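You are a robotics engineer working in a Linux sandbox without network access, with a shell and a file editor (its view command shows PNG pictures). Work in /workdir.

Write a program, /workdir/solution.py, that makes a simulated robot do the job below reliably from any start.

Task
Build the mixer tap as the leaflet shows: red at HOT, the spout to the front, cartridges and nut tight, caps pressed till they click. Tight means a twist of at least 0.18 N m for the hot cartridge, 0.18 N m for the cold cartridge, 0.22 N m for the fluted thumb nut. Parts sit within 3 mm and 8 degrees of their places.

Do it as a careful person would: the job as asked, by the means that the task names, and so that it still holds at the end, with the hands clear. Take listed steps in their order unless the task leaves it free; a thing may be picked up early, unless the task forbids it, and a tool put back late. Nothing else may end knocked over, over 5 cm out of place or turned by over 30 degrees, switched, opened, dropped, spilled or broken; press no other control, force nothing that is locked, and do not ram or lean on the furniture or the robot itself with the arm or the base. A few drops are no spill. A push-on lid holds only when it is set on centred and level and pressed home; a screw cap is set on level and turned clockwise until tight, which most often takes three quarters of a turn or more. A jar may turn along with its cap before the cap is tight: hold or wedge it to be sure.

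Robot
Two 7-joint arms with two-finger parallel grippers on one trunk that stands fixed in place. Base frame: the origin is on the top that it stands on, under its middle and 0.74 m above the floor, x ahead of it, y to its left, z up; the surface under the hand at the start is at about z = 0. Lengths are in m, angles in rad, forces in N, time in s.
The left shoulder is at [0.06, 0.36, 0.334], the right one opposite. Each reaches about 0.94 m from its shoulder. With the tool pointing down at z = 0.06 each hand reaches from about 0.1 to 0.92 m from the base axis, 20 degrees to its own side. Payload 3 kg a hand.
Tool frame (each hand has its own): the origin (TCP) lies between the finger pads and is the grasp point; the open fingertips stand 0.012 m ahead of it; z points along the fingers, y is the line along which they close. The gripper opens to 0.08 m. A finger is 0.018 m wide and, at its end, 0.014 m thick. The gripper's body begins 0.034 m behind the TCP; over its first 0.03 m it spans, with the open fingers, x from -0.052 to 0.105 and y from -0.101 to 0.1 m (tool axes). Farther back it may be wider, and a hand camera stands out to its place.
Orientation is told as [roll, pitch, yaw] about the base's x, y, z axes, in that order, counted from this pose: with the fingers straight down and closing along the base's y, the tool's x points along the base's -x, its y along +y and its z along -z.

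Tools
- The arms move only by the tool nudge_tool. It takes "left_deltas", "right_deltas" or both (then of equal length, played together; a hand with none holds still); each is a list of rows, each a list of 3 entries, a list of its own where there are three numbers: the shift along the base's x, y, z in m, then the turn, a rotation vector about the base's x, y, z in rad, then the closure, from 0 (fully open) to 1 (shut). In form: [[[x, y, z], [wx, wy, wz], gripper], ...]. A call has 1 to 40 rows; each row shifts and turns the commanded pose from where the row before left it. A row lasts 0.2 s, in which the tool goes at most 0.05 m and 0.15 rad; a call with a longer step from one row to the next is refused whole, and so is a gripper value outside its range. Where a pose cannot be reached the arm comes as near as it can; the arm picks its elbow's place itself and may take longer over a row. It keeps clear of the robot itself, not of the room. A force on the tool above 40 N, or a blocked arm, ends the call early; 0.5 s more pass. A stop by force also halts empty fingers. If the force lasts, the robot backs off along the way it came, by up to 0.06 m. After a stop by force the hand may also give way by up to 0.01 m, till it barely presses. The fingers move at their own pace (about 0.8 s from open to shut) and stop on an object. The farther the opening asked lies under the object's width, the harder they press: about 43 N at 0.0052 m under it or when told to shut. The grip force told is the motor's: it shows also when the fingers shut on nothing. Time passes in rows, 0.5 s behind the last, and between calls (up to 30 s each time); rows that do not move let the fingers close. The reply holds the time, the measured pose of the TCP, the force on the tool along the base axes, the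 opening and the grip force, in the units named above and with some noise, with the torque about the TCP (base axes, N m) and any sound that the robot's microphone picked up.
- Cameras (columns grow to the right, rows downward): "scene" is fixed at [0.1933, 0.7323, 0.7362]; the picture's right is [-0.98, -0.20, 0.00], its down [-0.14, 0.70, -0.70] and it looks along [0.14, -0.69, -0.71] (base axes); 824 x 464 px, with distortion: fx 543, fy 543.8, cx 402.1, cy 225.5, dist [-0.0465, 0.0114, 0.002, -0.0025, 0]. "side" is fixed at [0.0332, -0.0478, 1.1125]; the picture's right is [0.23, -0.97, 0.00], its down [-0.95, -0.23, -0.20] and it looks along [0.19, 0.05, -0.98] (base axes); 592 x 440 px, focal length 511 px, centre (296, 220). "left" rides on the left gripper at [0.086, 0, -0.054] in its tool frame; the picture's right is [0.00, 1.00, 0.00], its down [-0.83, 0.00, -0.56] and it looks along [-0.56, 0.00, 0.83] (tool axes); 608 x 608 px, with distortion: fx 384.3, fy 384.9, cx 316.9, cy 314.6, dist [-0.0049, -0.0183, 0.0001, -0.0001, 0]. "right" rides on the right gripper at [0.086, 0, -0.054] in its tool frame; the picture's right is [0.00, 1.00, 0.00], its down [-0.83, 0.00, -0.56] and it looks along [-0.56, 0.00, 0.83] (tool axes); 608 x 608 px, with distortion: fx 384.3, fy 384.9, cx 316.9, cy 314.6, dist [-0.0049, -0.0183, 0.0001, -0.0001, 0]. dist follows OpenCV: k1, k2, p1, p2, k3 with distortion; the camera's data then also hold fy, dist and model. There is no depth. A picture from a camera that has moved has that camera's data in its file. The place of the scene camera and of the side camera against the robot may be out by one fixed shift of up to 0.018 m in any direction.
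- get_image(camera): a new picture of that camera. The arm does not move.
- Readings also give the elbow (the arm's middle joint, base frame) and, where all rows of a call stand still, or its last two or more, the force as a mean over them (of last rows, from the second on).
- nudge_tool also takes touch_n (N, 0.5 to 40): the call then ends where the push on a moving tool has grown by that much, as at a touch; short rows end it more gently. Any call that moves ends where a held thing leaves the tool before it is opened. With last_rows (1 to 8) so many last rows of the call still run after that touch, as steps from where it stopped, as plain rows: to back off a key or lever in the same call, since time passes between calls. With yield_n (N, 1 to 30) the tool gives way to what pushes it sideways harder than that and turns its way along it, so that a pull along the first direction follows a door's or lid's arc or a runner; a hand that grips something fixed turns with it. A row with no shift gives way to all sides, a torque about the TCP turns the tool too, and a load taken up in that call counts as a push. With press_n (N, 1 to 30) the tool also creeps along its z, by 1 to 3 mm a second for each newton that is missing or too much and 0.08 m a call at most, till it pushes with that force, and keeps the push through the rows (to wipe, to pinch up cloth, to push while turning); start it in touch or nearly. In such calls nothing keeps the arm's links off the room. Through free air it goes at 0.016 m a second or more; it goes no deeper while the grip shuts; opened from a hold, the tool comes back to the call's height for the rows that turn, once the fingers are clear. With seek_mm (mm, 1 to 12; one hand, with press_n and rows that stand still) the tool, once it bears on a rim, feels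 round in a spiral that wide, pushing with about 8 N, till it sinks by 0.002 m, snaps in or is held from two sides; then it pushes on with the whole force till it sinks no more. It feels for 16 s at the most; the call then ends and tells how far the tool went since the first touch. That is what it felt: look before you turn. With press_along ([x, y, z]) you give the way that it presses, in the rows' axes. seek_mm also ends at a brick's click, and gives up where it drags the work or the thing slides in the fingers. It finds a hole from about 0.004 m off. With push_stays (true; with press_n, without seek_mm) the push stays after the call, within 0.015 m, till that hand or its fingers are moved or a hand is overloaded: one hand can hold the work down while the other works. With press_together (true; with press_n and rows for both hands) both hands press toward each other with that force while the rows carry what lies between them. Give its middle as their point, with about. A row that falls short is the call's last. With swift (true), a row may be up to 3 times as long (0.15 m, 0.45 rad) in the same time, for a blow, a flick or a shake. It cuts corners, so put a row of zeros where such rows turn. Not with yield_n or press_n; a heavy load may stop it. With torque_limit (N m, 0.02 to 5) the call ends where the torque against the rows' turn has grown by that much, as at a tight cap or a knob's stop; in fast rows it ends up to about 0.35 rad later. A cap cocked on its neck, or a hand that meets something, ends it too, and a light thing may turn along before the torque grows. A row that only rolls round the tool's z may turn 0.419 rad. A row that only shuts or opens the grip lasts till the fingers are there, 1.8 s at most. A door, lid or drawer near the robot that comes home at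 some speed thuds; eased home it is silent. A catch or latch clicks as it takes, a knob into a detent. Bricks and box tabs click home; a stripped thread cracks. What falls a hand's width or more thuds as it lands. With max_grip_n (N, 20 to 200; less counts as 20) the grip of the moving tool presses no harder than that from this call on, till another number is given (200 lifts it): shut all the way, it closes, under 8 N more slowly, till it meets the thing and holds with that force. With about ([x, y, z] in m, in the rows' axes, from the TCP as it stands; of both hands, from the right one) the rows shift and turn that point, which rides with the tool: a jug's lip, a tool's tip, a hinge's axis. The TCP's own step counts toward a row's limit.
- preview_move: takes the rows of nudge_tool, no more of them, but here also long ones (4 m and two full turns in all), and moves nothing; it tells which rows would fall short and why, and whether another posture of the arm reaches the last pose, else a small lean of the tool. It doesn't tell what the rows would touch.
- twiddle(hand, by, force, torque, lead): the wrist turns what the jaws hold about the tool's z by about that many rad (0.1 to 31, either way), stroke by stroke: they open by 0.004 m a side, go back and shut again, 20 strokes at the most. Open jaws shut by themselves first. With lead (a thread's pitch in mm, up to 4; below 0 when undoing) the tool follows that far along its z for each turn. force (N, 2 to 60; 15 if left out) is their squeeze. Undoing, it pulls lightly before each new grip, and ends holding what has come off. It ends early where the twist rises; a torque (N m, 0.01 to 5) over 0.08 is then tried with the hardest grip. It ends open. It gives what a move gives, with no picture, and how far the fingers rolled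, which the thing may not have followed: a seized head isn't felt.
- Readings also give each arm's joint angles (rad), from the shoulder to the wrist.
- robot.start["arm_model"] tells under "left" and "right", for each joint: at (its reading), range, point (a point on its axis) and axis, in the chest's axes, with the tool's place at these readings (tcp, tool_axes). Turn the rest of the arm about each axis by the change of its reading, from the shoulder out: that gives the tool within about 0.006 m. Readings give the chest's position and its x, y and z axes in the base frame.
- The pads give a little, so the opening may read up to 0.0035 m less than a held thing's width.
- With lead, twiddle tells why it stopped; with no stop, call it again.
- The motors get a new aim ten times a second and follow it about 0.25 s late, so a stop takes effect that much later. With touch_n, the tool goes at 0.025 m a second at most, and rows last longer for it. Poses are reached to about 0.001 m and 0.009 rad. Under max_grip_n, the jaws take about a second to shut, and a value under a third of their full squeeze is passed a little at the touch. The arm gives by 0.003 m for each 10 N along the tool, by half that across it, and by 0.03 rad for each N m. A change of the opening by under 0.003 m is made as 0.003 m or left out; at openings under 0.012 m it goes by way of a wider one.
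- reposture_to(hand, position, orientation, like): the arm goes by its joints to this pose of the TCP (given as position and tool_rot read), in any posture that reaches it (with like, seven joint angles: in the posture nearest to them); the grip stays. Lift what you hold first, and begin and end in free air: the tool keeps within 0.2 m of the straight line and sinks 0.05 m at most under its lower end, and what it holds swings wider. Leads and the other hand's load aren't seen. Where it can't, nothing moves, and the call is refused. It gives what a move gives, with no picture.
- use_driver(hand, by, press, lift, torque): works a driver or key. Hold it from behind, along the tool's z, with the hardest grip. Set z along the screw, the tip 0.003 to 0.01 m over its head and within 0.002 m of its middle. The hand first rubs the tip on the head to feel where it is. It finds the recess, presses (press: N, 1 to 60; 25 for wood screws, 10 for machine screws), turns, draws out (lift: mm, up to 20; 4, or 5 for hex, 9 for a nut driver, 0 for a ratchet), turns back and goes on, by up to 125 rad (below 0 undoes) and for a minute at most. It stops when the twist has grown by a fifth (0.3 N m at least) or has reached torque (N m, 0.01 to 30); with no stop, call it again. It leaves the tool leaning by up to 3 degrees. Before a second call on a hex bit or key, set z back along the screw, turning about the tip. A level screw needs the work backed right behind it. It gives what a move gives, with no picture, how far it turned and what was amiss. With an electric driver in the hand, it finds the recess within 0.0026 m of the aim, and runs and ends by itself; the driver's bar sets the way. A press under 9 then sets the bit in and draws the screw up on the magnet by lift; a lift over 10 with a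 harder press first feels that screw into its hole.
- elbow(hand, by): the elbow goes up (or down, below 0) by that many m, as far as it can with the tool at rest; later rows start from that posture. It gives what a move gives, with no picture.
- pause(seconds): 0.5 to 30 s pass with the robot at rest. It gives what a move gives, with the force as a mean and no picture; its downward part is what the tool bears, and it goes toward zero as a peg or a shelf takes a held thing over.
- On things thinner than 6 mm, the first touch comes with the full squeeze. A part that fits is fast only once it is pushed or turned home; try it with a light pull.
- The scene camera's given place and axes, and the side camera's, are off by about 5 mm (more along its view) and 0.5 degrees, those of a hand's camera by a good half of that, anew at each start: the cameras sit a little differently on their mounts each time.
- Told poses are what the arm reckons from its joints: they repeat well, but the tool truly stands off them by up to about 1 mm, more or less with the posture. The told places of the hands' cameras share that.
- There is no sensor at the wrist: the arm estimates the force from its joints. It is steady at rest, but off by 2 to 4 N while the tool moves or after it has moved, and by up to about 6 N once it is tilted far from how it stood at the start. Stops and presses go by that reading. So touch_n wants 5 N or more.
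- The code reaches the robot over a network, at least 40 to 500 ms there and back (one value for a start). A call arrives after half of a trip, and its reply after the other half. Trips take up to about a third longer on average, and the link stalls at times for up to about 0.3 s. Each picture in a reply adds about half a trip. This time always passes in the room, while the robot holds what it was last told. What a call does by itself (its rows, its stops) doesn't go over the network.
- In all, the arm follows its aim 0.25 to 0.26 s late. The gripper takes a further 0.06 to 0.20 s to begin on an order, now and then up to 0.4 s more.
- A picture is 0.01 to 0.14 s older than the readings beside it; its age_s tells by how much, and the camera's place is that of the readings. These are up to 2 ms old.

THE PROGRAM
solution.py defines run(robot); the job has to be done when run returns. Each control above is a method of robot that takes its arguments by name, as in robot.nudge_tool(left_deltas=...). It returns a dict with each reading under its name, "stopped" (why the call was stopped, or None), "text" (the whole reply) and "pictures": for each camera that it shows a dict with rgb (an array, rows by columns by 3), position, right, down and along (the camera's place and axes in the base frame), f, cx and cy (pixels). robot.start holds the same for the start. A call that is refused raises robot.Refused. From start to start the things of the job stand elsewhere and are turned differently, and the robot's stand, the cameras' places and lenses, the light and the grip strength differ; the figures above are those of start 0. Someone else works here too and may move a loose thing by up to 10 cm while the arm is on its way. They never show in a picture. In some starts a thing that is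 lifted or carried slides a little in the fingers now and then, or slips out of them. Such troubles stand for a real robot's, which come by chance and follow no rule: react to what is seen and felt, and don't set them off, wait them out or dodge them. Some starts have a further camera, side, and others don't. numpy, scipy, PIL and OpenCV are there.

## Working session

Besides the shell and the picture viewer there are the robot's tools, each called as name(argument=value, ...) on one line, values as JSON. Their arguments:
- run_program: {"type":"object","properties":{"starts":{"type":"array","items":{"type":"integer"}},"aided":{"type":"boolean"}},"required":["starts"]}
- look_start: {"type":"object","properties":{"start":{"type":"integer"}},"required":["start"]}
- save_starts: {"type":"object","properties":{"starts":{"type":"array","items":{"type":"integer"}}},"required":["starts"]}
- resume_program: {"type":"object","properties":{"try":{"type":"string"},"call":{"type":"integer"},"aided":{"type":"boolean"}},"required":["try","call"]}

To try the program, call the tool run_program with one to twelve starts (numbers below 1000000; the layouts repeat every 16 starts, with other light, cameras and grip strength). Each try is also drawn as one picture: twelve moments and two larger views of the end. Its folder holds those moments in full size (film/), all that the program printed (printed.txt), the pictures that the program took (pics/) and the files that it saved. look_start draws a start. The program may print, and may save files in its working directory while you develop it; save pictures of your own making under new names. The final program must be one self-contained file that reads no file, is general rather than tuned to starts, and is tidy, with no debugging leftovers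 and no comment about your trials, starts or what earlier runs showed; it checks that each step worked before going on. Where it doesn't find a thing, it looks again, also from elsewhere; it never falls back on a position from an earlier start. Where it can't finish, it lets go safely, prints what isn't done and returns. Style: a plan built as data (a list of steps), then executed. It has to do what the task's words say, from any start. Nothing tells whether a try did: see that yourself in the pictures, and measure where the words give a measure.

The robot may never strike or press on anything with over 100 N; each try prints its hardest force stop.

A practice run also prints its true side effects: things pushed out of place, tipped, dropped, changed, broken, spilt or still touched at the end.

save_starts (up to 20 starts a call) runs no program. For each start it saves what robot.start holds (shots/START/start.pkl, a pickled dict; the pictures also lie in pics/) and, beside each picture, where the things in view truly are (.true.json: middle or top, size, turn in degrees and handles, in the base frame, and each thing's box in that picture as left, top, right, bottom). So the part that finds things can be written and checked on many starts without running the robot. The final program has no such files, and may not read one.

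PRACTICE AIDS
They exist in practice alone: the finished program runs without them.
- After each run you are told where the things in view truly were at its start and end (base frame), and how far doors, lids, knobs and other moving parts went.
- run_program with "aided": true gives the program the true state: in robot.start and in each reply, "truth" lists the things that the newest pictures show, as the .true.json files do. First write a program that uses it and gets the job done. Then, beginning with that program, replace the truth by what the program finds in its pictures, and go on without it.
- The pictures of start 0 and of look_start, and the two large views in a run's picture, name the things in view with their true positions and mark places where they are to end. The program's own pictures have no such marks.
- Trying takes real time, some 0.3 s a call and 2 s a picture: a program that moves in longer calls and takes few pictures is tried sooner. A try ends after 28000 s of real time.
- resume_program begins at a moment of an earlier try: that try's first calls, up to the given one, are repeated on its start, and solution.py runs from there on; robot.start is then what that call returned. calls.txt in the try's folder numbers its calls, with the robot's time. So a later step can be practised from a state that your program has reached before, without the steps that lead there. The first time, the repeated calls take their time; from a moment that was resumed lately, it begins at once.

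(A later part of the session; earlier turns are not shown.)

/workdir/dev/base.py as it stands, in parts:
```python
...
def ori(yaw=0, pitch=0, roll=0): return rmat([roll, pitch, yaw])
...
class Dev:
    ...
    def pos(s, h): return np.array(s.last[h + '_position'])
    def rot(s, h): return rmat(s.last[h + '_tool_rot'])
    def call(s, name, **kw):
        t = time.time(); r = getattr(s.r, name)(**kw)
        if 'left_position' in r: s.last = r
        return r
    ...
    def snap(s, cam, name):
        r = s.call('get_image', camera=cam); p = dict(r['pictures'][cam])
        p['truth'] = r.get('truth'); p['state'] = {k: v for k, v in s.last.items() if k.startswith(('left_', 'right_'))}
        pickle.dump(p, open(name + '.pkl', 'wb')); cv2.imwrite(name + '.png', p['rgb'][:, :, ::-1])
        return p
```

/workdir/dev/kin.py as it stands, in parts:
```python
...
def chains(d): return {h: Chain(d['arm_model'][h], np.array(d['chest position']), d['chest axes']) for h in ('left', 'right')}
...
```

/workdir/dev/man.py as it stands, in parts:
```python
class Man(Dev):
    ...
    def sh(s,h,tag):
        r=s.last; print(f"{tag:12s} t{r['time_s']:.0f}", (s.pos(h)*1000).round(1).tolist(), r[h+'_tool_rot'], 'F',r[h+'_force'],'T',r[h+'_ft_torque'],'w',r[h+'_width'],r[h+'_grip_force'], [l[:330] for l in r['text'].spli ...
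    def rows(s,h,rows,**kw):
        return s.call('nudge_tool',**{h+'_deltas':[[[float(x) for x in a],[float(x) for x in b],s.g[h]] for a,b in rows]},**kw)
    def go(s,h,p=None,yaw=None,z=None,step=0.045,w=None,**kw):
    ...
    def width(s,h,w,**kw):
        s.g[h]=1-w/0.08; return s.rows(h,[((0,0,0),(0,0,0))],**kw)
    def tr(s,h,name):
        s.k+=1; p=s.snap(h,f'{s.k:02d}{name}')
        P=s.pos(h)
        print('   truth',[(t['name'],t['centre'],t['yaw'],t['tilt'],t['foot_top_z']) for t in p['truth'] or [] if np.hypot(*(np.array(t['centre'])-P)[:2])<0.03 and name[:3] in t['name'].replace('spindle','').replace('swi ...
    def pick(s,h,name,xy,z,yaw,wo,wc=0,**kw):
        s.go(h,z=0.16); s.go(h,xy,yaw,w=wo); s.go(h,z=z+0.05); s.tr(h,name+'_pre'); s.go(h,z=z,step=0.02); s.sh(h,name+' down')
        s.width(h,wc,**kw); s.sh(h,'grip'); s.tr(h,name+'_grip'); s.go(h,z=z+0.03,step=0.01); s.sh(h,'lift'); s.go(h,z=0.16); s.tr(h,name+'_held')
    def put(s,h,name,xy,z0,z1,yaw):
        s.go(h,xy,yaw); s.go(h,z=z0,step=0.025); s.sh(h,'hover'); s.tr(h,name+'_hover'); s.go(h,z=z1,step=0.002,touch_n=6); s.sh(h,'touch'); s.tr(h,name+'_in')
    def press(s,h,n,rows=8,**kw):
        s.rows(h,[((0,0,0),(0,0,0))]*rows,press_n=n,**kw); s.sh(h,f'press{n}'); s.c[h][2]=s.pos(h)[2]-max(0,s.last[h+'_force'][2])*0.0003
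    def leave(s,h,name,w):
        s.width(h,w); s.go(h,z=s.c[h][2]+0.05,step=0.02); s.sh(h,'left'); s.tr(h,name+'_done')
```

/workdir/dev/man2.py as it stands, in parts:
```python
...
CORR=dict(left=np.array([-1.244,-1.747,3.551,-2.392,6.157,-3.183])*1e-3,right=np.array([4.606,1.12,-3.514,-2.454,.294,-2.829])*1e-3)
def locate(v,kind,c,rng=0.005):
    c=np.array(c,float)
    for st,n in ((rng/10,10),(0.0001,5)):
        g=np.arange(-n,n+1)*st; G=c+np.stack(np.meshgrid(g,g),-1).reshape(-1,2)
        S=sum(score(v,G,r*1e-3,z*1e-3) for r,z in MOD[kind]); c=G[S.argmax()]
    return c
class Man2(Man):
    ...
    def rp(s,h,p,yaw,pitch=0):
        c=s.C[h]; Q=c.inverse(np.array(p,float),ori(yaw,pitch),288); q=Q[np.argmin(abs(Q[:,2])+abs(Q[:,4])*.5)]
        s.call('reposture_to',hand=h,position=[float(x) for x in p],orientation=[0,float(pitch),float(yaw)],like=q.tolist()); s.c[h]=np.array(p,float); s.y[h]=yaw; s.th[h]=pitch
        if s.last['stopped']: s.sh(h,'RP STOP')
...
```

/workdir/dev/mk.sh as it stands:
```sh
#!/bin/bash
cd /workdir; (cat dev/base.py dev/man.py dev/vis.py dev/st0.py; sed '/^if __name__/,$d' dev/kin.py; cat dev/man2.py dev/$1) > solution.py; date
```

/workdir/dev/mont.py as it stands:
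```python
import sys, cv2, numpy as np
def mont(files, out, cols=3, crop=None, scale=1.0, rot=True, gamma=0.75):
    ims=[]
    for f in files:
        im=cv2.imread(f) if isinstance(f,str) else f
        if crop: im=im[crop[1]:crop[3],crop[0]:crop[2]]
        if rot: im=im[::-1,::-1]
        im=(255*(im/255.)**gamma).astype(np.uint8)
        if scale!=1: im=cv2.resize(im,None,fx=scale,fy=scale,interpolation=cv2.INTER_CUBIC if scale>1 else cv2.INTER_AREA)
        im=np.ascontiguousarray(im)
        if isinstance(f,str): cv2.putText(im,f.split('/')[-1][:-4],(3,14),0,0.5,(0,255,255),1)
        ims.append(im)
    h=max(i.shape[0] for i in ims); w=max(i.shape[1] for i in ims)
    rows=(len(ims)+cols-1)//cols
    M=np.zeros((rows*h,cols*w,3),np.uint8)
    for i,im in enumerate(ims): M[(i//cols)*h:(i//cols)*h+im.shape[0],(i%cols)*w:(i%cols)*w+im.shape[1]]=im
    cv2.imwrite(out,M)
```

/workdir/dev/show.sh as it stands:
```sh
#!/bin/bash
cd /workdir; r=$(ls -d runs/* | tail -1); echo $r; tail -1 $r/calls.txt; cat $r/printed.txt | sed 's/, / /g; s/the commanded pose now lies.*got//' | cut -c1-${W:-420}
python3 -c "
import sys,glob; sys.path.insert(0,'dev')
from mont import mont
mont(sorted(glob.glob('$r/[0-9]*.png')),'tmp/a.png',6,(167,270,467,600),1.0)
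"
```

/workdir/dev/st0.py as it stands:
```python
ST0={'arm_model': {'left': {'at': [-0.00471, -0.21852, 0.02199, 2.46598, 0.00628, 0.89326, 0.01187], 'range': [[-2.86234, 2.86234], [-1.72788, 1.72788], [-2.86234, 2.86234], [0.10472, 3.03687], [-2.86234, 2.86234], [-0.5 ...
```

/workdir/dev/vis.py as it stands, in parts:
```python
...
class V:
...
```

```bash
cd /workdir; head -25 runs/019_start0/printed.txt | cut -c1-200; python3 -c "
import pickle
p=pickle.load(open('runs/019_start0/x.pkl','rb')); print([t for t in p['truth'] if 'leaf' in t['name']])
import glob
for f in glob.glob('runs/01[5-8]_start0/*.pkl'):
    p=pickle.load(open(f,'rb'))
    L=[t for t in p['truth'] or [] if t['name'] in ('leaflet',) or 'nut' in t['name'] or 'board' in t['name'] or 'rack' in t['name'] or 'body' in t['name']]
    for t in L: print(t)
" | sort | uniq
```

```text
0 [369.2  47.  111.6] [1.0, 1.2, 0.7] [('andle', 0.085, 4), ('x cap', 0.104, 0)] ["left joints allow a turn about the tool's z of: [4.363, -2.094]"]
1 [369.2  47.  110.2] [0.3, 0.8, 1.6]  ["left joints allow a turn about the tool's z of: [4.363, -2.094]"]
2 [369.5  46.9 109.7] [1.6, 0.6, 2.9]  ["left joints allow a turn about the tool's z of: [4.363, -2.094]"]
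3 [369.8  47.3 109.3] [0.8, -0.4, 5.8] [('andle', 0.085, 4), ('x cap', 0.101, 0)] ["left joints allow a turn about the tool's z of: [4.363, -2.094]"]
4 [369.6  46.9 106.7] [4.5, 1.6, 3.8]  ["left joints allow a turn about the tool's z of: [4.363, -2.094]"]
5 [369.7  47.  106.7] [4.4, 0.4, 5.9]  ["left joints allow a turn about the tool's z of: [4.363, -2.094]"]
6 [369.7  46.9 106.6] [3.0, 1.2, 11.2] [('andle', 0.085, 2), ('x cap', 0.099, 0)] ["left joints allow a turn about the tool's z of: [4.363, -2.094]"]
7 [369.8  46.8 106.5] [2.3, 1.9, 14.0]  ["left joints allow a turn about the tool's z of: [4.363, -2.094]"]
8 [369.9  46.6 106.5] [1.0, 3.1, 19.2]  ["left joints allow a turn about the tool's z of: [4.363, -2.094]"]
9 [370.1  46.4 106.4] [0.3, 4.1, 22.2] [('andle', 0.085, 1), ('x cap', 0.098, 0)] ["left joints allow a turn about the tool's z of: [4.363, -2.094]"]
10 [370.5  46.4 106.3] [-1.3, 5.9, 27.0]  ["left joints allow a turn about the tool's z of: [4.363, -2.094]"]
11 [370.3  47.  105.4] [-2.6, 7.3, 28.0]  ["left joints allow a turn about the tool's z of: [4.363, -2.094]", 'heard: snap']
12 [370.3  47.  105.4] [-2.8, 7.2, 31.6] [('andle', 0.085, 0), ('x cap', 0.098, 0)] ["left joints allow a turn about the tool's z of: [4.363, -2.094]"]
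13 [370.4  46.9 105.3] [-3.9, 7.4, 34.7]  ["left joints allow a turn about the tool's z of: [4.363, -2.094]"]
14 [370.4  46.9 105.3] [1.5, 0.9, 1.1]  ["left joints allow a turn about the tool's z of: [4.363, -2.094]", 'stops so far: 1, the hardest at 46 N', 'stopped in row 3 (left hand): the force on the tool
15 [370.4  46.9 105.4] [-0.3, 2.6, 6.1] [('andle', 0.084, 0), ('x cap', 0.098, 0)] ["left joints allow a turn about the tool's z of: [4.363, -2.094]", 'stops so far: 1, the hardest at 46 N']
16 [370.4  46.9 105.4] [-1.1, 3.3, 8.6]  ["left joints allow a turn about the tool's z of: [4.363, -2.094]", 'stops so far: 1, the hardest at 46 N']
17 [370.4  46.8 105.4] [-2.6, 4.8, 14.2]  ["left joints allow a turn about the tool's z of: [4.363, -2.094]", 'stops so far: 1, the hardest at 46 N']
18 [370.4  46.8 105.4] [-3.6, 5.6, 17.0] [('andle', 0.084, 0), ('x cap', 0.098, 0)] ["left joints allow a turn about the tool's z of: [4.363, -2.094]", 'stops so far: 1, the hardest at 46 N']
19 [370.5  46.8 105.3] [-4.9, 7.1, 22.3]  ["left joints allow a turn about the tool's z of: [4.363, -2.094]", 'stops so far: 1, the hardest at 46 N']
20 [370.5  46.8 105.3] [-5.5, 7.7, 24.8]  ["left joints allow a turn about the tool's z of: [4.363, -2.094]", 'stops so far: 1, the hardest at 46 N']
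21 [370.5  46.8 105.3] [-7.3, 9.4, 30.5] [('andle', 0.084, 0), ('x cap', 0.098, 0)] ["left joints allow a turn about the tool's z of: [4.363, -2.094]", 'stops so far: 1, the hardest at 46 N']
22 [370.4  46.8 105.3] [-8.4, 10.5, 33.6]  ["left joints allow a turn about the tool's z of: [4.363, -2.094]", 'stops so far: 1, the hardest at 46 N']
23 [370.4  46.9 105.4] [1.1, 1.8, 1.9]  ["left joints allow a turn about the tool's z of: [4.363, -2.094]", 'stops so far: 2, the hardest at 46 N', 'stopped in row 3 (left hand): the force on the tool
time_s: 366.5
[]
{'name': 'fluted thumb nut', 'centre': [0.204, -0.131, 0.01], 'size': [0.034, 0.034, 0.02], 'yaw': -104.0, 'tilt': 0, 'foot_top_z': [0.0, 0.021]}
```

```bash
cd /workdir; cat > dev/e8.py <<'EOF'
def run(robot):
    d = Man2(robot,chains(ST0)); h='left'; H=np.array([0.36899,0.0474]); d.g[h]=1
    def tt():
        p=d.snap(h,'x'); return [(t['name'][-5:],t['centre'][2],t['yaw'],t['tilt']) for t in p['truth'] if abs(t['centre'][1]-0.048)<0.01 and t['name'][-4:] in ('bush','ndle')]
    def st(tag,v,w=(0,0,0),t=1):
        d.rows(h,[(np.array(v)*1e-3,w)]+[((0,0,0),(0,0,0))]*2); r=d.last; print(tag,(d.pos(h)*1000).round(1),r[h+'_force'],r[h+'_ft_torque'],tt() if t else '')
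    d.go(h,z=0.104,step=0.004); st('0',(0,0,0))
    for i in range(3): st('dn',(0,0,-2))
    for i in range(8): st('rot',(0,0,0),(0,0,0.07),i%2)
    for i in range(2): st('dn',(0,0,-2))
    for i in range(8): st('rot',(0,0,0),(0,0,-0.07),i%2)
    for i in range(3): st('dn',(0,0,-2))
    for i in range(4): st('rot',(0,0,0),(0,0,0.07),i%2)
    for i in range(7): st('up',(0,0,2),t=i%2)
EOF
bash dev/mk.sh e8.py
```

```text
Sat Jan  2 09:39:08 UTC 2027
```

resume_program(try="015_start0", call=124, aided=true)

```text
start 0: the program ran to its end; ended at 323 s after 59 calls; force stops 0; side effects: mx handle1 is still touched; picture: runs/020_start0/film.png
truly, at the start (base frame, m): wide flange middle [0.416, 0.374, 0.005], turned -162.0 degrees; seal ring middle [0.239, 0.346, 0.027], turned -62.0 degrees; bell shroud middle [0.419, 0.202, 0.022], turned -146.0 degrees; spindle bush middle [0.091, 0.0, 0.006], turned 59.0 degrees; cross handle middle [0.122, 0.138, 0.007], turned 32.0 degrees; slip ring middle [0.289, 0.251, 0.027], turned -62.0 degrees; wide flange middle [0.325, -0.433, 0.005], turned 21.0 degrees; seal ring middle [0.17, -0.241, 0.027], turned -76.0 degrees; bell shroud middle [0.27, -0.125, 0.022], turned -177.0 degrees; spindle bush middle [0.291, -0.217, 0.006], turned -59.0 degrees; cross handle middle [0.456, 0.099, 0.007], turned -169.0 degrees; slip ring middle [0.196, -0.346, 0.027], turned -76.0 degrees; swivel spout middle [0.258, 0.068, 0.023], turned -168.0 degrees; hot cartridge middle [0.264, 0.299, 0.034], turned -62.0 degrees; index cap middle [0.46, 0.308, 0.006], turned -88.0 degrees; cold cartridge middle [0.183, -0.293, 0.034], turned -76.0 degrees
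truly, at the end (base frame, m): wide flange middle [0.37, 0.048, 0.029], turned -162.0 degrees; bell shroud middle [0.369, 0.049, 0.056], turned 179.0 degrees; spindle bush middle [0.091, 0.0, 0.006], turned 59.0 degrees; cross handle middle [0.122, 0.138, 0.007], turned 32.0 degrees; slip ring middle [0.289, 0.251, 0.027], turned -62.0 degrees; wide flange middle [0.325, -0.433, 0.005], turned 21.0 degrees; seal ring middle [0.17, -0.241, 0.027], turned -76.0 degrees; bell shroud middle [0.27, -0.125, 0.022], turned -177.0 degrees; spindle bush middle [0.369, 0.048, 0.091], turned -51.0 degrees; cross handle middle [0.37, 0.048, 0.094], turned -164.0 degrees; slip ring middle [0.196, -0.346, 0.027], turned -76.0 degrees; swivel spout middle [0.258, 0.068, 0.023], turned -168.0 degrees; hot cartridge middle [0.37, 0.048, 0.069], turned -108.0 degrees; index cap middle [0.46, 0.308, 0.006], turned -88.0 degrees; cold cartridge middle [0.183, -0.293, 0.034], turned -76.0 degrees; index cap middle [0.389, -0.222, 0.006], turned -121.0 degrees
, -39.0, 0), ('andle', 0.093, -156.0, 1)]
rot [369.6  46.8 100.6] [1.2, 0.4, 4.9] [-0.31, 0.25, 0.03] 
rot [370.1  46.9 100.6] [0.5, 1.2, 4.6] [-0.44, 0.1, 0.16] [(' bush', 0.083, -31.0, 0), ('andle', 0.093, -148.0, 0)]
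dn [370.1  46.6 100.1] [1.2, 1.4, 8.4] [-0.33, 0.08, 0.14] [(' bush', 0.083, -31.0, 0), ('andle', 0.093, -148.0, 1)]
dn [370.1  46.5 100. ] [0.4, 2.3, 12.0] [-0.31, 0.1, 0.14] [(' bush', 0.083, -31.0, 0), ('andle', 0.093, -148.0, 1)]
rot [370.2  46.2  99.6] [-0.3, 3.9, 11.4] [-0.27, 0.01, 0.05] 
rot [369.7  45.9  99.7] [0.1, 3.5, 12.5] [-0.18, 0.32, 0.12] [(' bush', 0.083, -37.0, 0), ('andle', 0.092, -156.0, 1)]
rot [370.   46.1  99.6] [-0.8, 3.0, 11.1] [-0.3, 0.08, 0.09] 
rot [369.8  45.9  99.5] [-1.4, 2.1, 11.9] [-0.24, 0.17, 0.18] [(' bush', 0.083, -44.0, 1), ('andle', 0.092, -164.0, 0)]
rot [369.9  46.   99.4] [-1.8, 2.5, 11.8] [-0.2, 0.28, 0.14] 
rot [369.9  46.   99.4] [-0.1, 3.0, 12.7] [-0.24, 0.06, 0.16] [(' bush', 0.083, -52.0, 0), ('andle', 0.092, -172.0, 0)]
rot [369.7  46.   99.3] [0.7, 3.1, 12.7] [-0.16, 0.38, 0.1] 
rot [370.1  46.   99.2] [-2.1, 2.0, 12.3] [-0.23, 0.1, 0.1] [(' bush', 0.083, -58.0, 0), ('andle', 0.092, -180.0, 0)]
dn [370.1  46.2  99.1] [-0.9, 2.9, 14.5] [-0.21, 0.08, 0.09] [(' bush', 0.083, -58.0, 0), ('andle', 0.092, -180.0, 1)]
dn [370.2  46.1  97.4] [-1.6, 4.1, 16.5] [-0.24, 0.06, 0.05] [(' bush', 0.083, -58.0, 0), ('andle', 0.09, -180.0, 1)]
dn [370.6  45.9  95.7] [-1.9, 4.6, 18.6] [-0.16, 0.09, 0.1] [(' bush', 0.083, -58.0, 0), ('andle', 0.088, -180.0, 1)]
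rot [370.5  46.   95.3] [-1.2, 4.5, 16.8] [-0.3, 0.05, 0.15] 
rot [370.6  46.   94.6] [-0.8, 4.6, 14.3] [-0.4, 0.03, 0.14] [(' bush', 0.083, -57.0, 0), ('andle', 0.087, -172.0, 0)]
rot [370.7  46.2  94.4] [-1.6, 3.4, 15.3] [-0.17, 0.05, -0.08] 
rot [370.7  46.2  94.1] [-1.0, 4.3, 14.5] [-0.14, 0.13, 0.11] [(' bush', 0.083, -52.0, 0), ('andle', 0.087, -164.0, 0)]
up [370.6  46.2  93.8] [0.0, 3.0, 10.1] [-0.17, 0.09, 0.1] 
up [370.3  46.2  93.8] [0.6, 1.6, 5.0] [-0.19, 0.05, 0.14] [(' bush', 0.083, -52.0, 0), ('andle', 0.087, -164.0, 0)]
up [369.7  46.7  94. ] [3.0, 0.4, 0.6] [-0.18, 0.03, 0.13] 
up [369.7  46.9  95.7] [2.2, -0.5, -0.4] [-0.09, 0.06, 0.02] [(' bush', 0.085, -52.0, 0), ('andle', 0.088, -164.0, 0)]
up [369.7  46.9  97.4] [3.4, 1.0, -0.9] [-0.03, -0.03, -0.06] 
up [369.6  46.8  99.9] [1.3, 0.5, -0.5] [-0.07, 0.02, -0.03] [(' bush', 0.089, -51.0, 0), ('andle', 0.092, -164.0, 0)]
up [369.7  47.1 101.6] [0.5, 0.4, -1.5] [-0.16, -0.05, -0.04]
```

```bash
cd /workdir; cat runs/020_start0/printed.txt
```

```text
0 [369.3  47.4 104.4] [1.0, 0.9, 1.2] [-0.18, 0.3, 0.08] [(' bush', 0.083, -60.0, 0), ('andle', 0.097, -180.0, 0)]
dn [369.   47.6 102.2] [1.0, 1.2, 0.8] [-0.14, 0.2, -0.01] [(' bush', 0.084, -60.0, 0), ('andle', 0.095, -180.0, 0)]
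dn [369.2  47.4 101.9] [0.4, 2.3, 5.0] [-0.24, 0.22, 0.03] [(' bush', 0.083, -60.0, 0), ('andle', 0.094, -180.0, 0)]
dn [369.9  46.9 101.4] [-0.6, 2.3, 7.6] [-0.23, 0.13, 0.02] [(' bush', 0.083, -60.0, 0), ('andle', 0.094, -180.0, 0)]
rot [369.6  46.6 100.7] [0.6, 3.3, 8.1] [-0.18, 0.18, 0.13] 
rot [369.9  47.  100.7] [0.3, 2.2, 5.7] [-0.37, 0.19, 0.0] [(' bush', 0.083, -55.0, 0), ('andle', 0.093, -172.0, 1)]
rot [369.5  46.7 100.7] [0.5, 1.7, 5.7] [-0.35, 0.18, 0.03] 
rot [370.   46.6 100.7] [-0.4, 2.1, 4.1] [-0.37, 0.03, -0.01] [(' bush', 0.083, -47.0, 0), ('andle', 0.093, -164.0, 0)]
rot [369.5  46.9 100.7] [1.4, 1.5, 5.3] [-0.17, -0.05, 0.08] 
rot [369.8  46.7 100.6] [1.0, 0.6, 5.0] [-0.21, 0.1, -0.06] [(' bush', 0.083, -39.0, 0), ('andle', 0.093, -156.0, 1)]
rot [369.6  46.8 100.6] [1.2, 0.4, 4.9] [-0.31, 0.25, 0.03] 
rot [370.1  46.9 100.6] [0.5, 1.2, 4.6] [-0.44, 0.1, 0.16] [(' bush', 0.083, -31.0, 0), ('andle', 0.093, -148.0, 0)]
dn [370.1  46.6 100.1] [1.2, 1.4, 8.4] [-0.33, 0.08, 0.14] [(' bush', 0.083, -31.0, 0), ('andle', 0.093, -148.0, 1)]
dn [370.1  46.5 100. ] [0.4, 2.3, 12.0] [-0.31, 0.1, 0.14] [(' bush', 0.083, -31.0, 0), ('andle', 0.093, -148.0, 1)]
rot [370.2  46.2  99.6] [-0.3, 3.9, 11.4] [-0.27, 0.01, 0.05] 
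rot [369.7  45.9  99.7] [0.1, 3.5, 12.5] [-0.18, 0.32, 0.12] [(' bush', 0.083, -37.0, 0), ('andle', 0.092, -156.0, 1)]
rot [370.   46.1  99.6] [-0.8, 3.0, 11.1] [-0.3, 0.08, 0.09] 
rot [369.8  45.9  99.5] [-1.4, 2.1, 11.9] [-0.24, 0.17, 0.18] [(' bush', 0.083, -44.0, 1), ('andle', 0.092, -164.0, 0)]
rot [369.9  46.   99.4] [-1.8, 2.5, 11.8] [-0.2, 0.28, 0.14] 
rot [369.9  46.   99.4] [-0.1, 3.0, 12.7] [-0.24, 0.06, 0.16] [(' bush', 0.083, -52.0, 0), ('andle', 0.092, -172.0, 0)]
rot [369.7  46.   99.3] [0.7, 3.1, 12.7] [-0.16, 0.38, 0.1] 
rot [370.1  46.   99.2] [-2.1, 2.0, 12.3] [-0.23, 0.1, 0.1] [(' bush', 0.083, -58.0, 0), ('andle', 0.092, -180.0, 0)]
dn [370.1  46.2  99.1] [-0.9, 2.9, 14.5] [-0.21, 0.08, 0.09] [(' bush', 0.083, -58.0, 0), ('andle', 0.092, -180.0, 1)]
dn [370.2  46.1  97.4] [-1.6, 4.1, 16.5] [-0.24, 0.06, 0.05] [(' bush', 0.083, -58.0, 0), ('andle', 0.09, -180.0, 1)]
dn [370.6  45.9  95.7] [-1.9, 4.6, 18.6] [-0.16, 0.09, 0.1] [(' bush', 0.083, -58.0, 0), ('andle', 0.088, -180.0, 1)]
rot [370.5  46.   95.3] [-1.2, 4.5, 16.8] [-0.3, 0.05, 0.15] 
rot [370.6  46.   94.6] [-0.8, 4.6, 14.3] [-0.4, 0.03, 0.14] [(' bush', 0.083, -57.0, 0), ('andle', 0.087, -172.0, 0)]
rot [370.7  46.2  94.4] [-1.6, 3.4, 15.3] [-0.17, 0.05, -0.08] 
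rot [370.7  46.2  94.1] [-1.0, 4.3, 14.5] [-0.14, 0.13, 0.11] [(' bush', 0.083, -52.0, 0), ('andle', 0.087, -164.0, 0)]
up [370.6  46.2  93.8] [0.0, 3.0, 10.1] [-0.17, 0.09, 0.1] 
up [370.3  46.2  93.8] [0.6, 1.6, 5.0] [-0.19, 0.05, 0.14] [(' bush', 0.083, -52.0, 0), ('andle', 0.087, -164.0, 0)]
up [369.7  46.7  94. ] [3.0, 0.4, 0.6] [-0.18, 0.03, 0.13] 
up [369.7  46.9  95.7] [2.2, -0.5, -0.4] [-0.09, 0.06, 0.02] [(' bush', 0.085, -52.0, 0), ('andle', 0.088, -164.0, 0)]
up [369.7  46.9  97.4] [3.4, 1.0, -0.9] [-0.03, -0.03, -0.06] 
up [369.6  46.8  99.9] [1.3, 0.5, -0.5] [-0.07, 0.02, -0.03] [(' bush', 0.089, -51.0, 0), ('andle', 0.092, -164.0, 0)]
up [369.7  47.1 101.6] [0.5, 0.4, -1.5] [-0.16, -0.05, -0.04] 
```

```bash
cd /workdir; cat > dev/e8.py <<'EOF'
def run(robot):
    d = Man2(robot,chains(ST0)); h='left'; M=np.array([0.36905,-0.0306])
    d.pick(h,'slip',[0.289,0.251],0.034,-0.44,0.046,pitch=0.2)
    d.put(h,'slip',M,0.112,0.064,-0.5); d.leave(h,'slip',0.044)
    d.rp(h,[0.3,0.03,0.16],-0.9)
    a=np.radians(-168+90)
    d.pick(h,'spout',[0.268,0.019],0.034,a,0.054); d.tr(h,'spout_held')
    d.put(h,'spout',M,0.135,0.07,0); d.press(h,8); d.leave(h,'spout',0.05)
    d.rp(h,[0.35,0.45,0.3],0.3)
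    h='right'; MR=np.array([0.3688,-0.02884])
    d.rp(h,[0.36,-0.35,0.2],0,0.5)
    d.rp(h,[0.27,-0.34,0.12],0.1,0.75); d.width(h,0.046); d.go(h,[0.2,-0.346,0.075],step=0.02); d.sh(h,'near')
    d.k+=1; v=V(d.snap(h,f'{d.k:02d}slip_pre'),CORR[h]); c=locate(v,'slip',[0.196,-0.346]); print(c*1000)
    d.go(h,c); d.go(h,z=0.0365,step=0.004,touch_n=6); d.sh(h,'down'); d.width(h,0); d.sh(h,'grip'); d.tr(h,'slip_grip'); d.go(h,z=0.075,step=0.01); d.go(h,[0.27,-0.34,0.12],step=0.02)
    d.put(h,'slip',MR,0.115,0.08,0.3); d.leave(h,'slip',0.044)
    d.pick(h,'nut',[0.204,-0.131],0.018,0.9,0.052)
    d.put(h,'nut',MR,0.12,0.09,0.5)
    for i in range(8):
        r=d.call('twiddle',hand=h,by=6.28,force=20,torque=0.4,lead=1.25); d.sh(h,'twiddle'); d.tr(h,'nut_tw')
        if 'twist' in r['text']: break
EOF
bash dev/mk.sh e8.py
```

```text
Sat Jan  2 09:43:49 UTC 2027
```

resume_program(try="011_start0", call=39, aided=true)

```text
start 0: the program ran to its end; ended at 206 s after 90 calls; force stops 0; side effects: none; picture: runs/021_start0/film.png
truly, at the start (base frame, m): wide flange middle [0.416, 0.374, 0.005], turned -162.0 degrees; seal ring middle [0.239, 0.346, 0.027], turned -62.0 degrees; bell shroud middle [0.419, 0.202, 0.022], turned -146.0 degrees; spindle bush middle [0.091, 0.0, 0.006], turned 59.0 degrees; cross handle middle [0.122, 0.138, 0.007], turned 32.0 degrees; slip ring middle [0.289, 0.251, 0.027], turned -62.0 degrees; wide flange middle [0.325, -0.433, 0.005], turned 21.0 degrees; seal ring middle [0.17, -0.241, 0.027], turned -76.0 degrees; bell shroud middle [0.27, -0.125, 0.022], turned -177.0 degrees; spindle bush middle [0.291, -0.217, 0.006], turned -59.0 degrees; cross handle middle [0.456, 0.099, 0.007], turned -169.0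 degrees; slip ring middle [0.196, -0.346, 0.027], turned -76.0 degrees; swivel spout middle [0.258, 0.068, 0.023], turned -168.0 degrees; hot cartridge middle [0.264, 0.299, 0.034], turned -62.0 degrees; index cap middle [0.46, 0.308, 0.006], turned -88.0 degrees; cold cartridge middle [0.183, -0.293, 0.034], turned -76.0 degrees
truly, at the end (base frame, m): wide flange middle [0.37, 0.048, 0.029], turned -162.0 degrees; seal ring middle [0.369, 0.048, 0.049], turned -109.0 degrees; bell shroud middle [0.419, 0.202, 0.022], turned -146.0 degrees; spindle bush middle [0.091, 0.0, 0.006], turned 59.0 degrees; cross handle middle [0.122, 0.138, 0.007], turned 32.0 degrees; slip ring middle [0.371, -0.03, 0.043], turned -65.0 degrees; wide flange middle [0.325, -0.433, 0.005], turned 21.0 degrees; seal ring middle [0.17, -0.241, 0.027], turned -76.0 degrees; bell shroud middle [0.271, -0.125, 0.022], turned -178.0 degrees; spindle bush middle [0.291, -0.217, 0.006], turned -59.0 degrees; cross handle middle [0.456, 0.099, 0.007], turned -169.0 degrees; slip ring middle [0.196, -0.346, 0.027], turned -76.0 degrees; swivel spout middle [0.32, -0.03, 0.066], turned -90.0 degrees; hot cartridge middle [0.264, 0.299, 0.034], turned -62.0 degrees; index cap middle [0.46, 0.308, 0.006], turned -88.0 degrees; cold cartridge middle [0.183, -0.293, 0.034], turned -76.0 degrees
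 0.1] w 0.0435 0.1 
   truth [('slip ring', [0.37, -0.03, 0.043], -65.0, 0, [0.04, 0.045])]
located [ 205.1 -127.9]
nut down     t153 [205.1, -128.2, 18.8] [-0.002, -0.003, 0.901] F [-1.2, -0.5, 0.3] T [-0.04, -0.11, 0.25] w 0.0516 0.0 
grip         t155 [205.1, -128.2, 18.8] [-0.002, -0.003, 0.901] F [-1.2, -0.9, 0.2] T [0.0, -0.12, 0.24] w 0.033 43.1 
   truth []
lift         t156 [205.1, -128.4, 48.8] [-0.002, -0.003, 0.901] F [-0.7, 0.6, -2.3] T [0.0, -0.18, 0.0] w 0.033 43.0 
   truth []
touch        t165 [369.2, -28.2, 111.9] [-0.002, -0.002, 0.501] F [-1.9, -0.4, -1.3] T [-0.04, -0.19, 0.11] w 0.033 43.4 ["stopped in row 7 (right hand): the force on the tool changed by as much as was asked; the commanded pose now lies on the row's line, as far along as the tool got"]
   truth []
twiddle      t188 [368.4, -28.0, 108.7] [0.006, 0.003, 2.592] F [-2.2, -0.1, -0.9] T [0.0, -0.33, 0.17] w 0.0 12.5 ['fingers rolled: 1.047', 'strokes: 1', 'stopped: the grip shut on nothing']
   truth []
twiddle      t191 [368.4, -28.0, 108.7] [0.006, 0.003, 2.592] F [-2.0, -0.1, -1.0] T [0.01, -0.33, 0.18] w 0.0 12.6 ['fingers rolled: 0.0', 'strokes: 0', 'stopped: the jaws are shut, and hold nothing']
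   truth []
twiddle      t193 [368.4, -28.0, 108.7] [0.006, 0.003, 2.592] F [-2.1, -0.2, -0.9] T [0.01, -0.32, 0.18] w 0.0 12.2 ['fingers rolled: 0.0', 'strokes: 0', 'stopped: the jaws are shut, and hold nothing']
   truth []
twiddle      t196 [368.4, -28.0, 108.7] [0.006, 0.003, 2.592] F [-2.0, -0.3, -0.9] T [0.03, -0.32, 0.18] w 0.0 11.9 ['fingers rolled: 0.0', 'strokes: 0', 'stopped: the jaws are shut, and hold nothing']
   truth []
twiddle      t198 [368.4, -28.0, 108.7] [0.006, 0.003, 2.592] F [-2.0, 0.0, -0.9] T [-0.02, -0.32, 0.18] w 0.0 12.3 ['fingers rolled: 0.0', 'strokes: 0', 'stopped: the jaws are shut, and hold nothing']
   truth []
twiddle      t201 [368.4, -28.0, 108.7] [0.006, 0.003, 2.592] F [-2.0, -0.1, -0.7] T [0.01, -0.32, 0.19] w 0.0 12.3 ['fingers rolled: 0.0', 'strokes: 0', 'stopped: the jaws are shut, and hold nothing']
   truth []
twiddle      t203 [368.4, -28.0, 108.7] [0.006, 0.003, 2.592] F [-2.2, -0.2, -1.0] T [0.01, -0.33, 0.18] w 0.0 12.3 ['fingers rolled: 0.0', 'strokes: 0', 'stopped: the jaws are shut, and hold nothing']
   truth []
twiddle      t206 [368.4, -28.0, 108.7] [0.006, 0.003, 2.592] F [-2.1, -0.2, -0.9] T [-0.02, -0.33, 0.18] w 0.0 12.1 ['fingers rolled: 0.0', 'strokes: 0', 'stopped: the jaws are shut, and hold nothing']
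   truth []
```

```bash
cd /workdir; W=300 bash dev/show.sh
```

```text
runs/021_start0
129 206.1 s get_image
located [289.5 250.6]
slip down    t66 [289.7 250.4 34.4] [0.004 0.201 -0.443] F [0.3 1.4 0.3] T [-0.22 0.1 0.11] w 0.0465 0.1 
grip         t68 [289.7 250.5 34.4] [0.004 0.201 -0.443] F [0.3 1.3 0.6] T [-0.2 0.09 0.11] w 0.0327 43.0 
   truth [('slip ring' [0.289 0.251 0.027] -62.0 0 [0.024 0.029])]
lift         t70 [289.6 250.3 64.2] [0.004 0.201 -0.443] F [1.5 0.3 -0.5] T [-0.21 0.32 0.24] w 0.0327 43.0 
   truth [('slip ring' [0.37 -0.03 0.104] -65.0 0 [0.101 0.107])]
touch        t81 [369.6 -30.9 64.4] [0.002 0.199 -0.499] F [0.9 0.3 0.0] T [-0.02 0.02 0.12] w 0.0327 43.1 
   truth [('slip ring' [0.37 -0.03 0.057] -65.0 0 [0.054 0.059])]
left         t84 [368.7 -30.6 160.0] [0.002 0.199 -0.499] F [0.7 0.4 -0.7] T [-0.06 0.17 0.06] w 0.0435 0.0 
   truth [('slip ring' [0.37 -0.03 0.043] -66.0 0 [0.04 0.045])]
located [268.4  18.3]
spout down   t94 [268.4 18.4 34.3] [-0.004 -0.002 -1.361] F [0.4 1.7 1.2] T [-0.3 0.07 0.28] w 0.0537 0.1 
grip         t96 [268.4 18.4 34.4] [-0.002 -0.003 -1.361] F [0.3 1.9 1.5] T [-0.37 0.03 0.27] w 0.0357 42.7 
   truth []
lift         t98 [268.3 18.2 64.8] [-0.002 0.0 -1.362] F [-0.3 0.8 -3.3] T [-0.25 0.03 0.15] w 0.0357 42.4 
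   truth []
   truth []
touch        t110 [370.0 -31.2 79.4] [-0.003 -0.003 -0.005] F [0.3 1.0 0.2] T [-0.09 0.08 0.09] w 0.0357 43.4 ["stopped in row 31 (left hand): the force on the tool changed by as much as was asked; "]
   truth []
press8       t112 [369.9 -31.3 79.4] [-0.003 -0.002 -0.005] F [-0.2 0.5 6.8] T [-0.04 0.2 0.12] w 0.0357 43.1 
left         t116 [369.1 -30.6 158.9] [-0.003 -0.003 -0.005] F [1.7 -0.6 -2.0] T [0.0 0.18 -0.03] w 0.0495 0.0 
   truth []
near         t126 [200.0 -346.2 75.3] [-0.003 0.754 0.101] F [-1.3 1.6 -2.7] T [-0.02 0.0 0.12] w 0.0459 0.0 
[ 195.5 -345.1]
down         t129 [195.4 -345.6 51.4] [-0.002 0.753 0.101] F [-1.9 2.0 -2.0] T [-0.2 -0.08 0.26] w 0.0459 0.1 ["right hand out of reach approached as far as the arm can: row 7 (row 7: the arm would meet the robot's body; short by 0.003 m and 0.0 rad)"]
grip         t130 [195.4 -345.6 51.4] [-0.002 0.753 0.101] F [-1.9 1.9 -1.9] T [-0.2 -0.08 0.24] w 0.0 30.5 
   truth [('slip ring' [0.196 -0.346 0.027] -76.0 0 [0.024 0.029])]
   truth [('slip ring' [0.37 -0.03 0.043] -65.0 0 [0.04 0.045])]
touch        t139 [369.0 -29.2 107.9] [0.0 0.752 0.298] F [-2.3 2.3 -1.4] T [-0.2 -0.12 0.28] w 0.0 31.2 ["stopped in row 6 (right hand): the force on the tool changed by as much as was asked; "]
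   truth [('slip ring' [0.37 -0.03 0.043] -65.0 0 [0.04 0.045])]
left         t143 [368.9 -29.2 160.2] [-0.001 0.751 0.297] F [-1.6 1.9 -2.7] T [-0.16 -0.07 0.1] w 0.0435 0.1 
   truth [('slip ring' [0.37 -0.03 0.043] -65.0 0 [0.04 0.045])]
located [ 205.1 -127.9]
nut down     t153 [205.1 -128.2 18.8] [-0.002 -0.003 0.901] F [-1.2 -0.5 0.3] T [-0.04 -0.11 0.25] w 0.0516 0.0 
grip         t155 [205.1 -128.2 18.8] [-0.002 -0.003 0.901] F [-1.2 -0.9 0.2] T [0.0 -0.12 0.24] w 0.033 43.1 
   truth []
lift         t156 [205.1 -128.4 48.8] [-0.002 -0.003 0.901] F [-0.7 0.6 -2.3] T [0.0 -0.18 0.0] w 0.033 43.0 
   truth []
touch        t165 [369.2 -28.2 111.9] [-0.002 -0.002 0.501] F [-1.9 -0.4 -1.3] T [-0.04 -0.19 0.11] w 0.033 43.4 ["stopped in row 7 (right hand): the force on the tool changed by as much as was asked; "]
   truth []
twiddle      t188 [368.4 -28.0 108.7] [0.006 0.003 2.592] F [-2.2 -0.1 -0.9] T [0.0 -0.33 0.17] w 0.0 12.5 ['fingers rolled: 1.047' 'strokes: 1' 'stopped: the grip shut on nothing']
   truth []
twiddle      t191 [368.4 -28.0 108.7] [0.006 0.003 2.592] F [-2.0 -0.1 -1.0] T [0.01 -0.33 0.18] w 0.0 12.6 ['fingers rolled: 0.0' 'strokes: 0' 'stopped: the jaws are shut and hold nothing']
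   truth []
twiddle      t193 [368.4 -28.0 108.7] [0.006 0.003 2.592] F [-2.1 -0.2 -0.9] T [0.01 -0.32 0.18] w 0.0 12.2 ['fingers rolled: 0.0' 'strokes: 0' 'stopped: the jaws are shut and hold nothing']
   truth []
twiddle      t196 [368.4 -28.0 108.7] [0.006 0.003 2.592] F [-2.0 -0.3 -0.9] T [0.03 -0.32 0.18] w 0.0 11.9 ['fingers rolled: 0.0' 'strokes: 0' 'stopped: the jaws are shut and hold nothing']
   truth []
twiddle      t198 [368.4 -28.0 108.7] [0.006 0.003 2.592] F [-2.0 0.0 -0.9] T [-0.02 -0.32 0.18] w 0.0 12.3 ['fingers rolled: 0.0' 'strokes: 0' 'stopped: the jaws are shut and hold nothing']
   truth []
twiddle      t201 [368.4 -28.0 108.7] [0.006 0.003 2.592] F [-2.0 -0.1 -0.7] T [0.01 -0.32 0.19] w 0.0 12.3 ['fingers rolled: 0.0' 'strokes: 0' 'stopped: the jaws are shut and hold nothing']
   truth []
twiddle      t203 [368.4 -28.0 108.7] [0.006 0.003 2.592] F [-2.2 -0.2 -1.0] T [0.01 -0.33 0.18] w 0.0 12.3 ['fingers rolled: 0.0' 'strokes: 0' 'stopped: the jaws are shut and hold nothing']
   truth []
twiddle      t206 [368.4 -28.0 108.7] [0.006 0.003 2.592] F [-2.1 -0.2 -0.9] T [-0.02 -0.33 0.18] w 0.0 12.1 ['fingers rolled: 0.0' 'strokes: 0' 'stopped: the jaws are shut and hold nothing']
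   truth []
```

View /workdir/tmp/a.png

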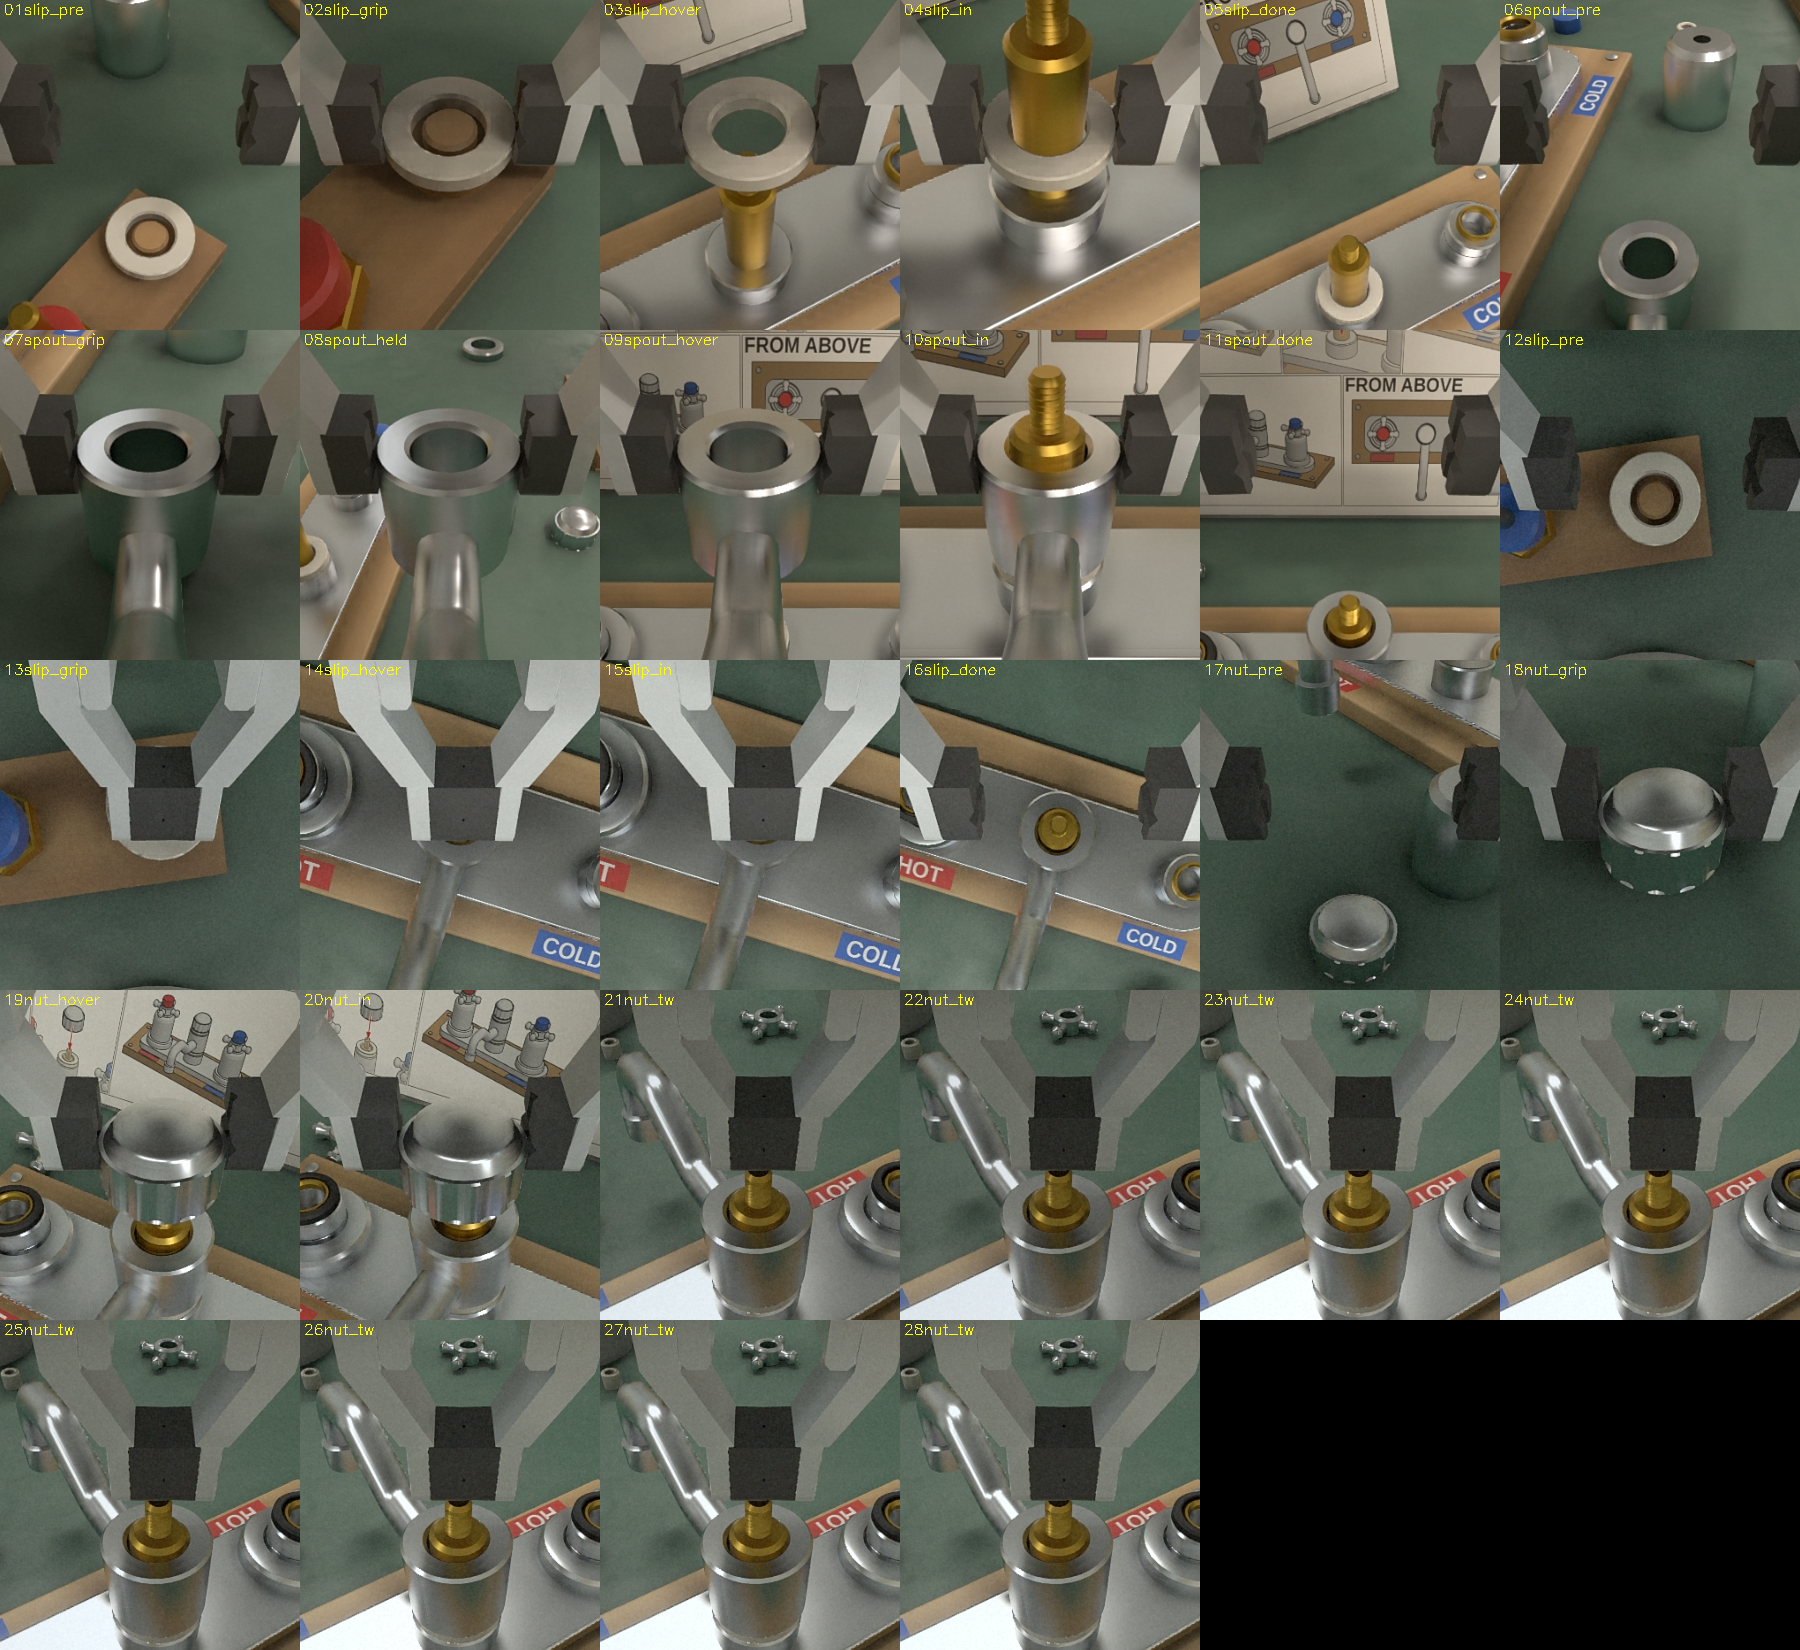

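```bash
cd /workdir; awk '$2>114 && $2<128' runs/021_start0/calls.txt; cat > dev/e8.py <<'EOF'
def run(robot):
    d = Man2(robot,chains(ST0)); h='right'; MR=np.array([0.3688,-0.02884])
    def prev(p,R):
        p0,Ra=d.pos(h),d.rot(h); up=np.array(p)+[0,0,0.05]
        r=robot.preview_move(right_deltas=[[(up-p0).tolist(),Rot.from_matrix(R@Ra.T).as_rotvec().tolist(),0.4],[[0,0,-0.05],[0,0,0],0.4]]); return r['text']
    P=[0.1955,-0.3451,0.0365]; best=None
    for t in (0.5,0.65,0.75,0.85,0.95):
        row=[]
        for dy in (-0.9,-0.6,-0.3,0,0.3,0.6,0.9):
            x=prev(P,ori(0.1+dy,t)); row.append('ok' if 'every row' in x else x[x.find('short by')+9:][:5]+('B' if 'body' in x else 'J'))
        print(t,row)
    print(x)
    d.rp(h,[0.27,-0.34,0.12],0.1,0.88); d.width(h,0.046); d.go(h,[0.2,-0.346,0.075],step=0.02); d.sh(h,'near')
    d.k+=1; v=V(d.snap(h,f'{d.k:02d}slip_pre'),CORR[h]); c=locate(v,'slip',[0.196,-0.346]); print(c*1000)
    d.go(h,c); d.go(h,z=0.0355,step=0.004,touch_n=6); d.sh(h,'down'); d.width(h,0); d.sh(h,'grip'); d.tr(h,'slip_grip'); d.go(h,z=0.075,step=0.01); d.go(h,[0.27,-0.34,0.12],step=0.02)
    d.put(h,'slip',MR,0.115,0.08,0.0); d.leave(h,'slip',0.044)
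    d.pick(h,'nut',[0.204,-0.131],0.018,0.3,0.046)
    d.put(h,'nut',MR,0.12,0.09,0.5)
    d.press(h,10,3,seek_mm=5); d.tr(h,'nut_seek')
    if d.pos(h)[2]<0.110:
        r=d.call('twiddle',hand=h,by=31,force=20,torque=0.4,lead=1.25); d.sh(h,'twiddle'); d.tr(h,'nut_tw')
EOF
bash dev/mk.sh e8.py
```

```text
76 114.2 s nudge_tool
77 116.0 s nudge_tool
78 116.2 s get_image
79 119.1 s reposture_to
80 121.7 s reposture_to
81 122.9 s reposture_to
82 124.2 s nudge_tool
83 125.9 s nudge_tool
84 126.0 s get_image
85 127.1 s nudge_tool
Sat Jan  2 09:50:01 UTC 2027
```

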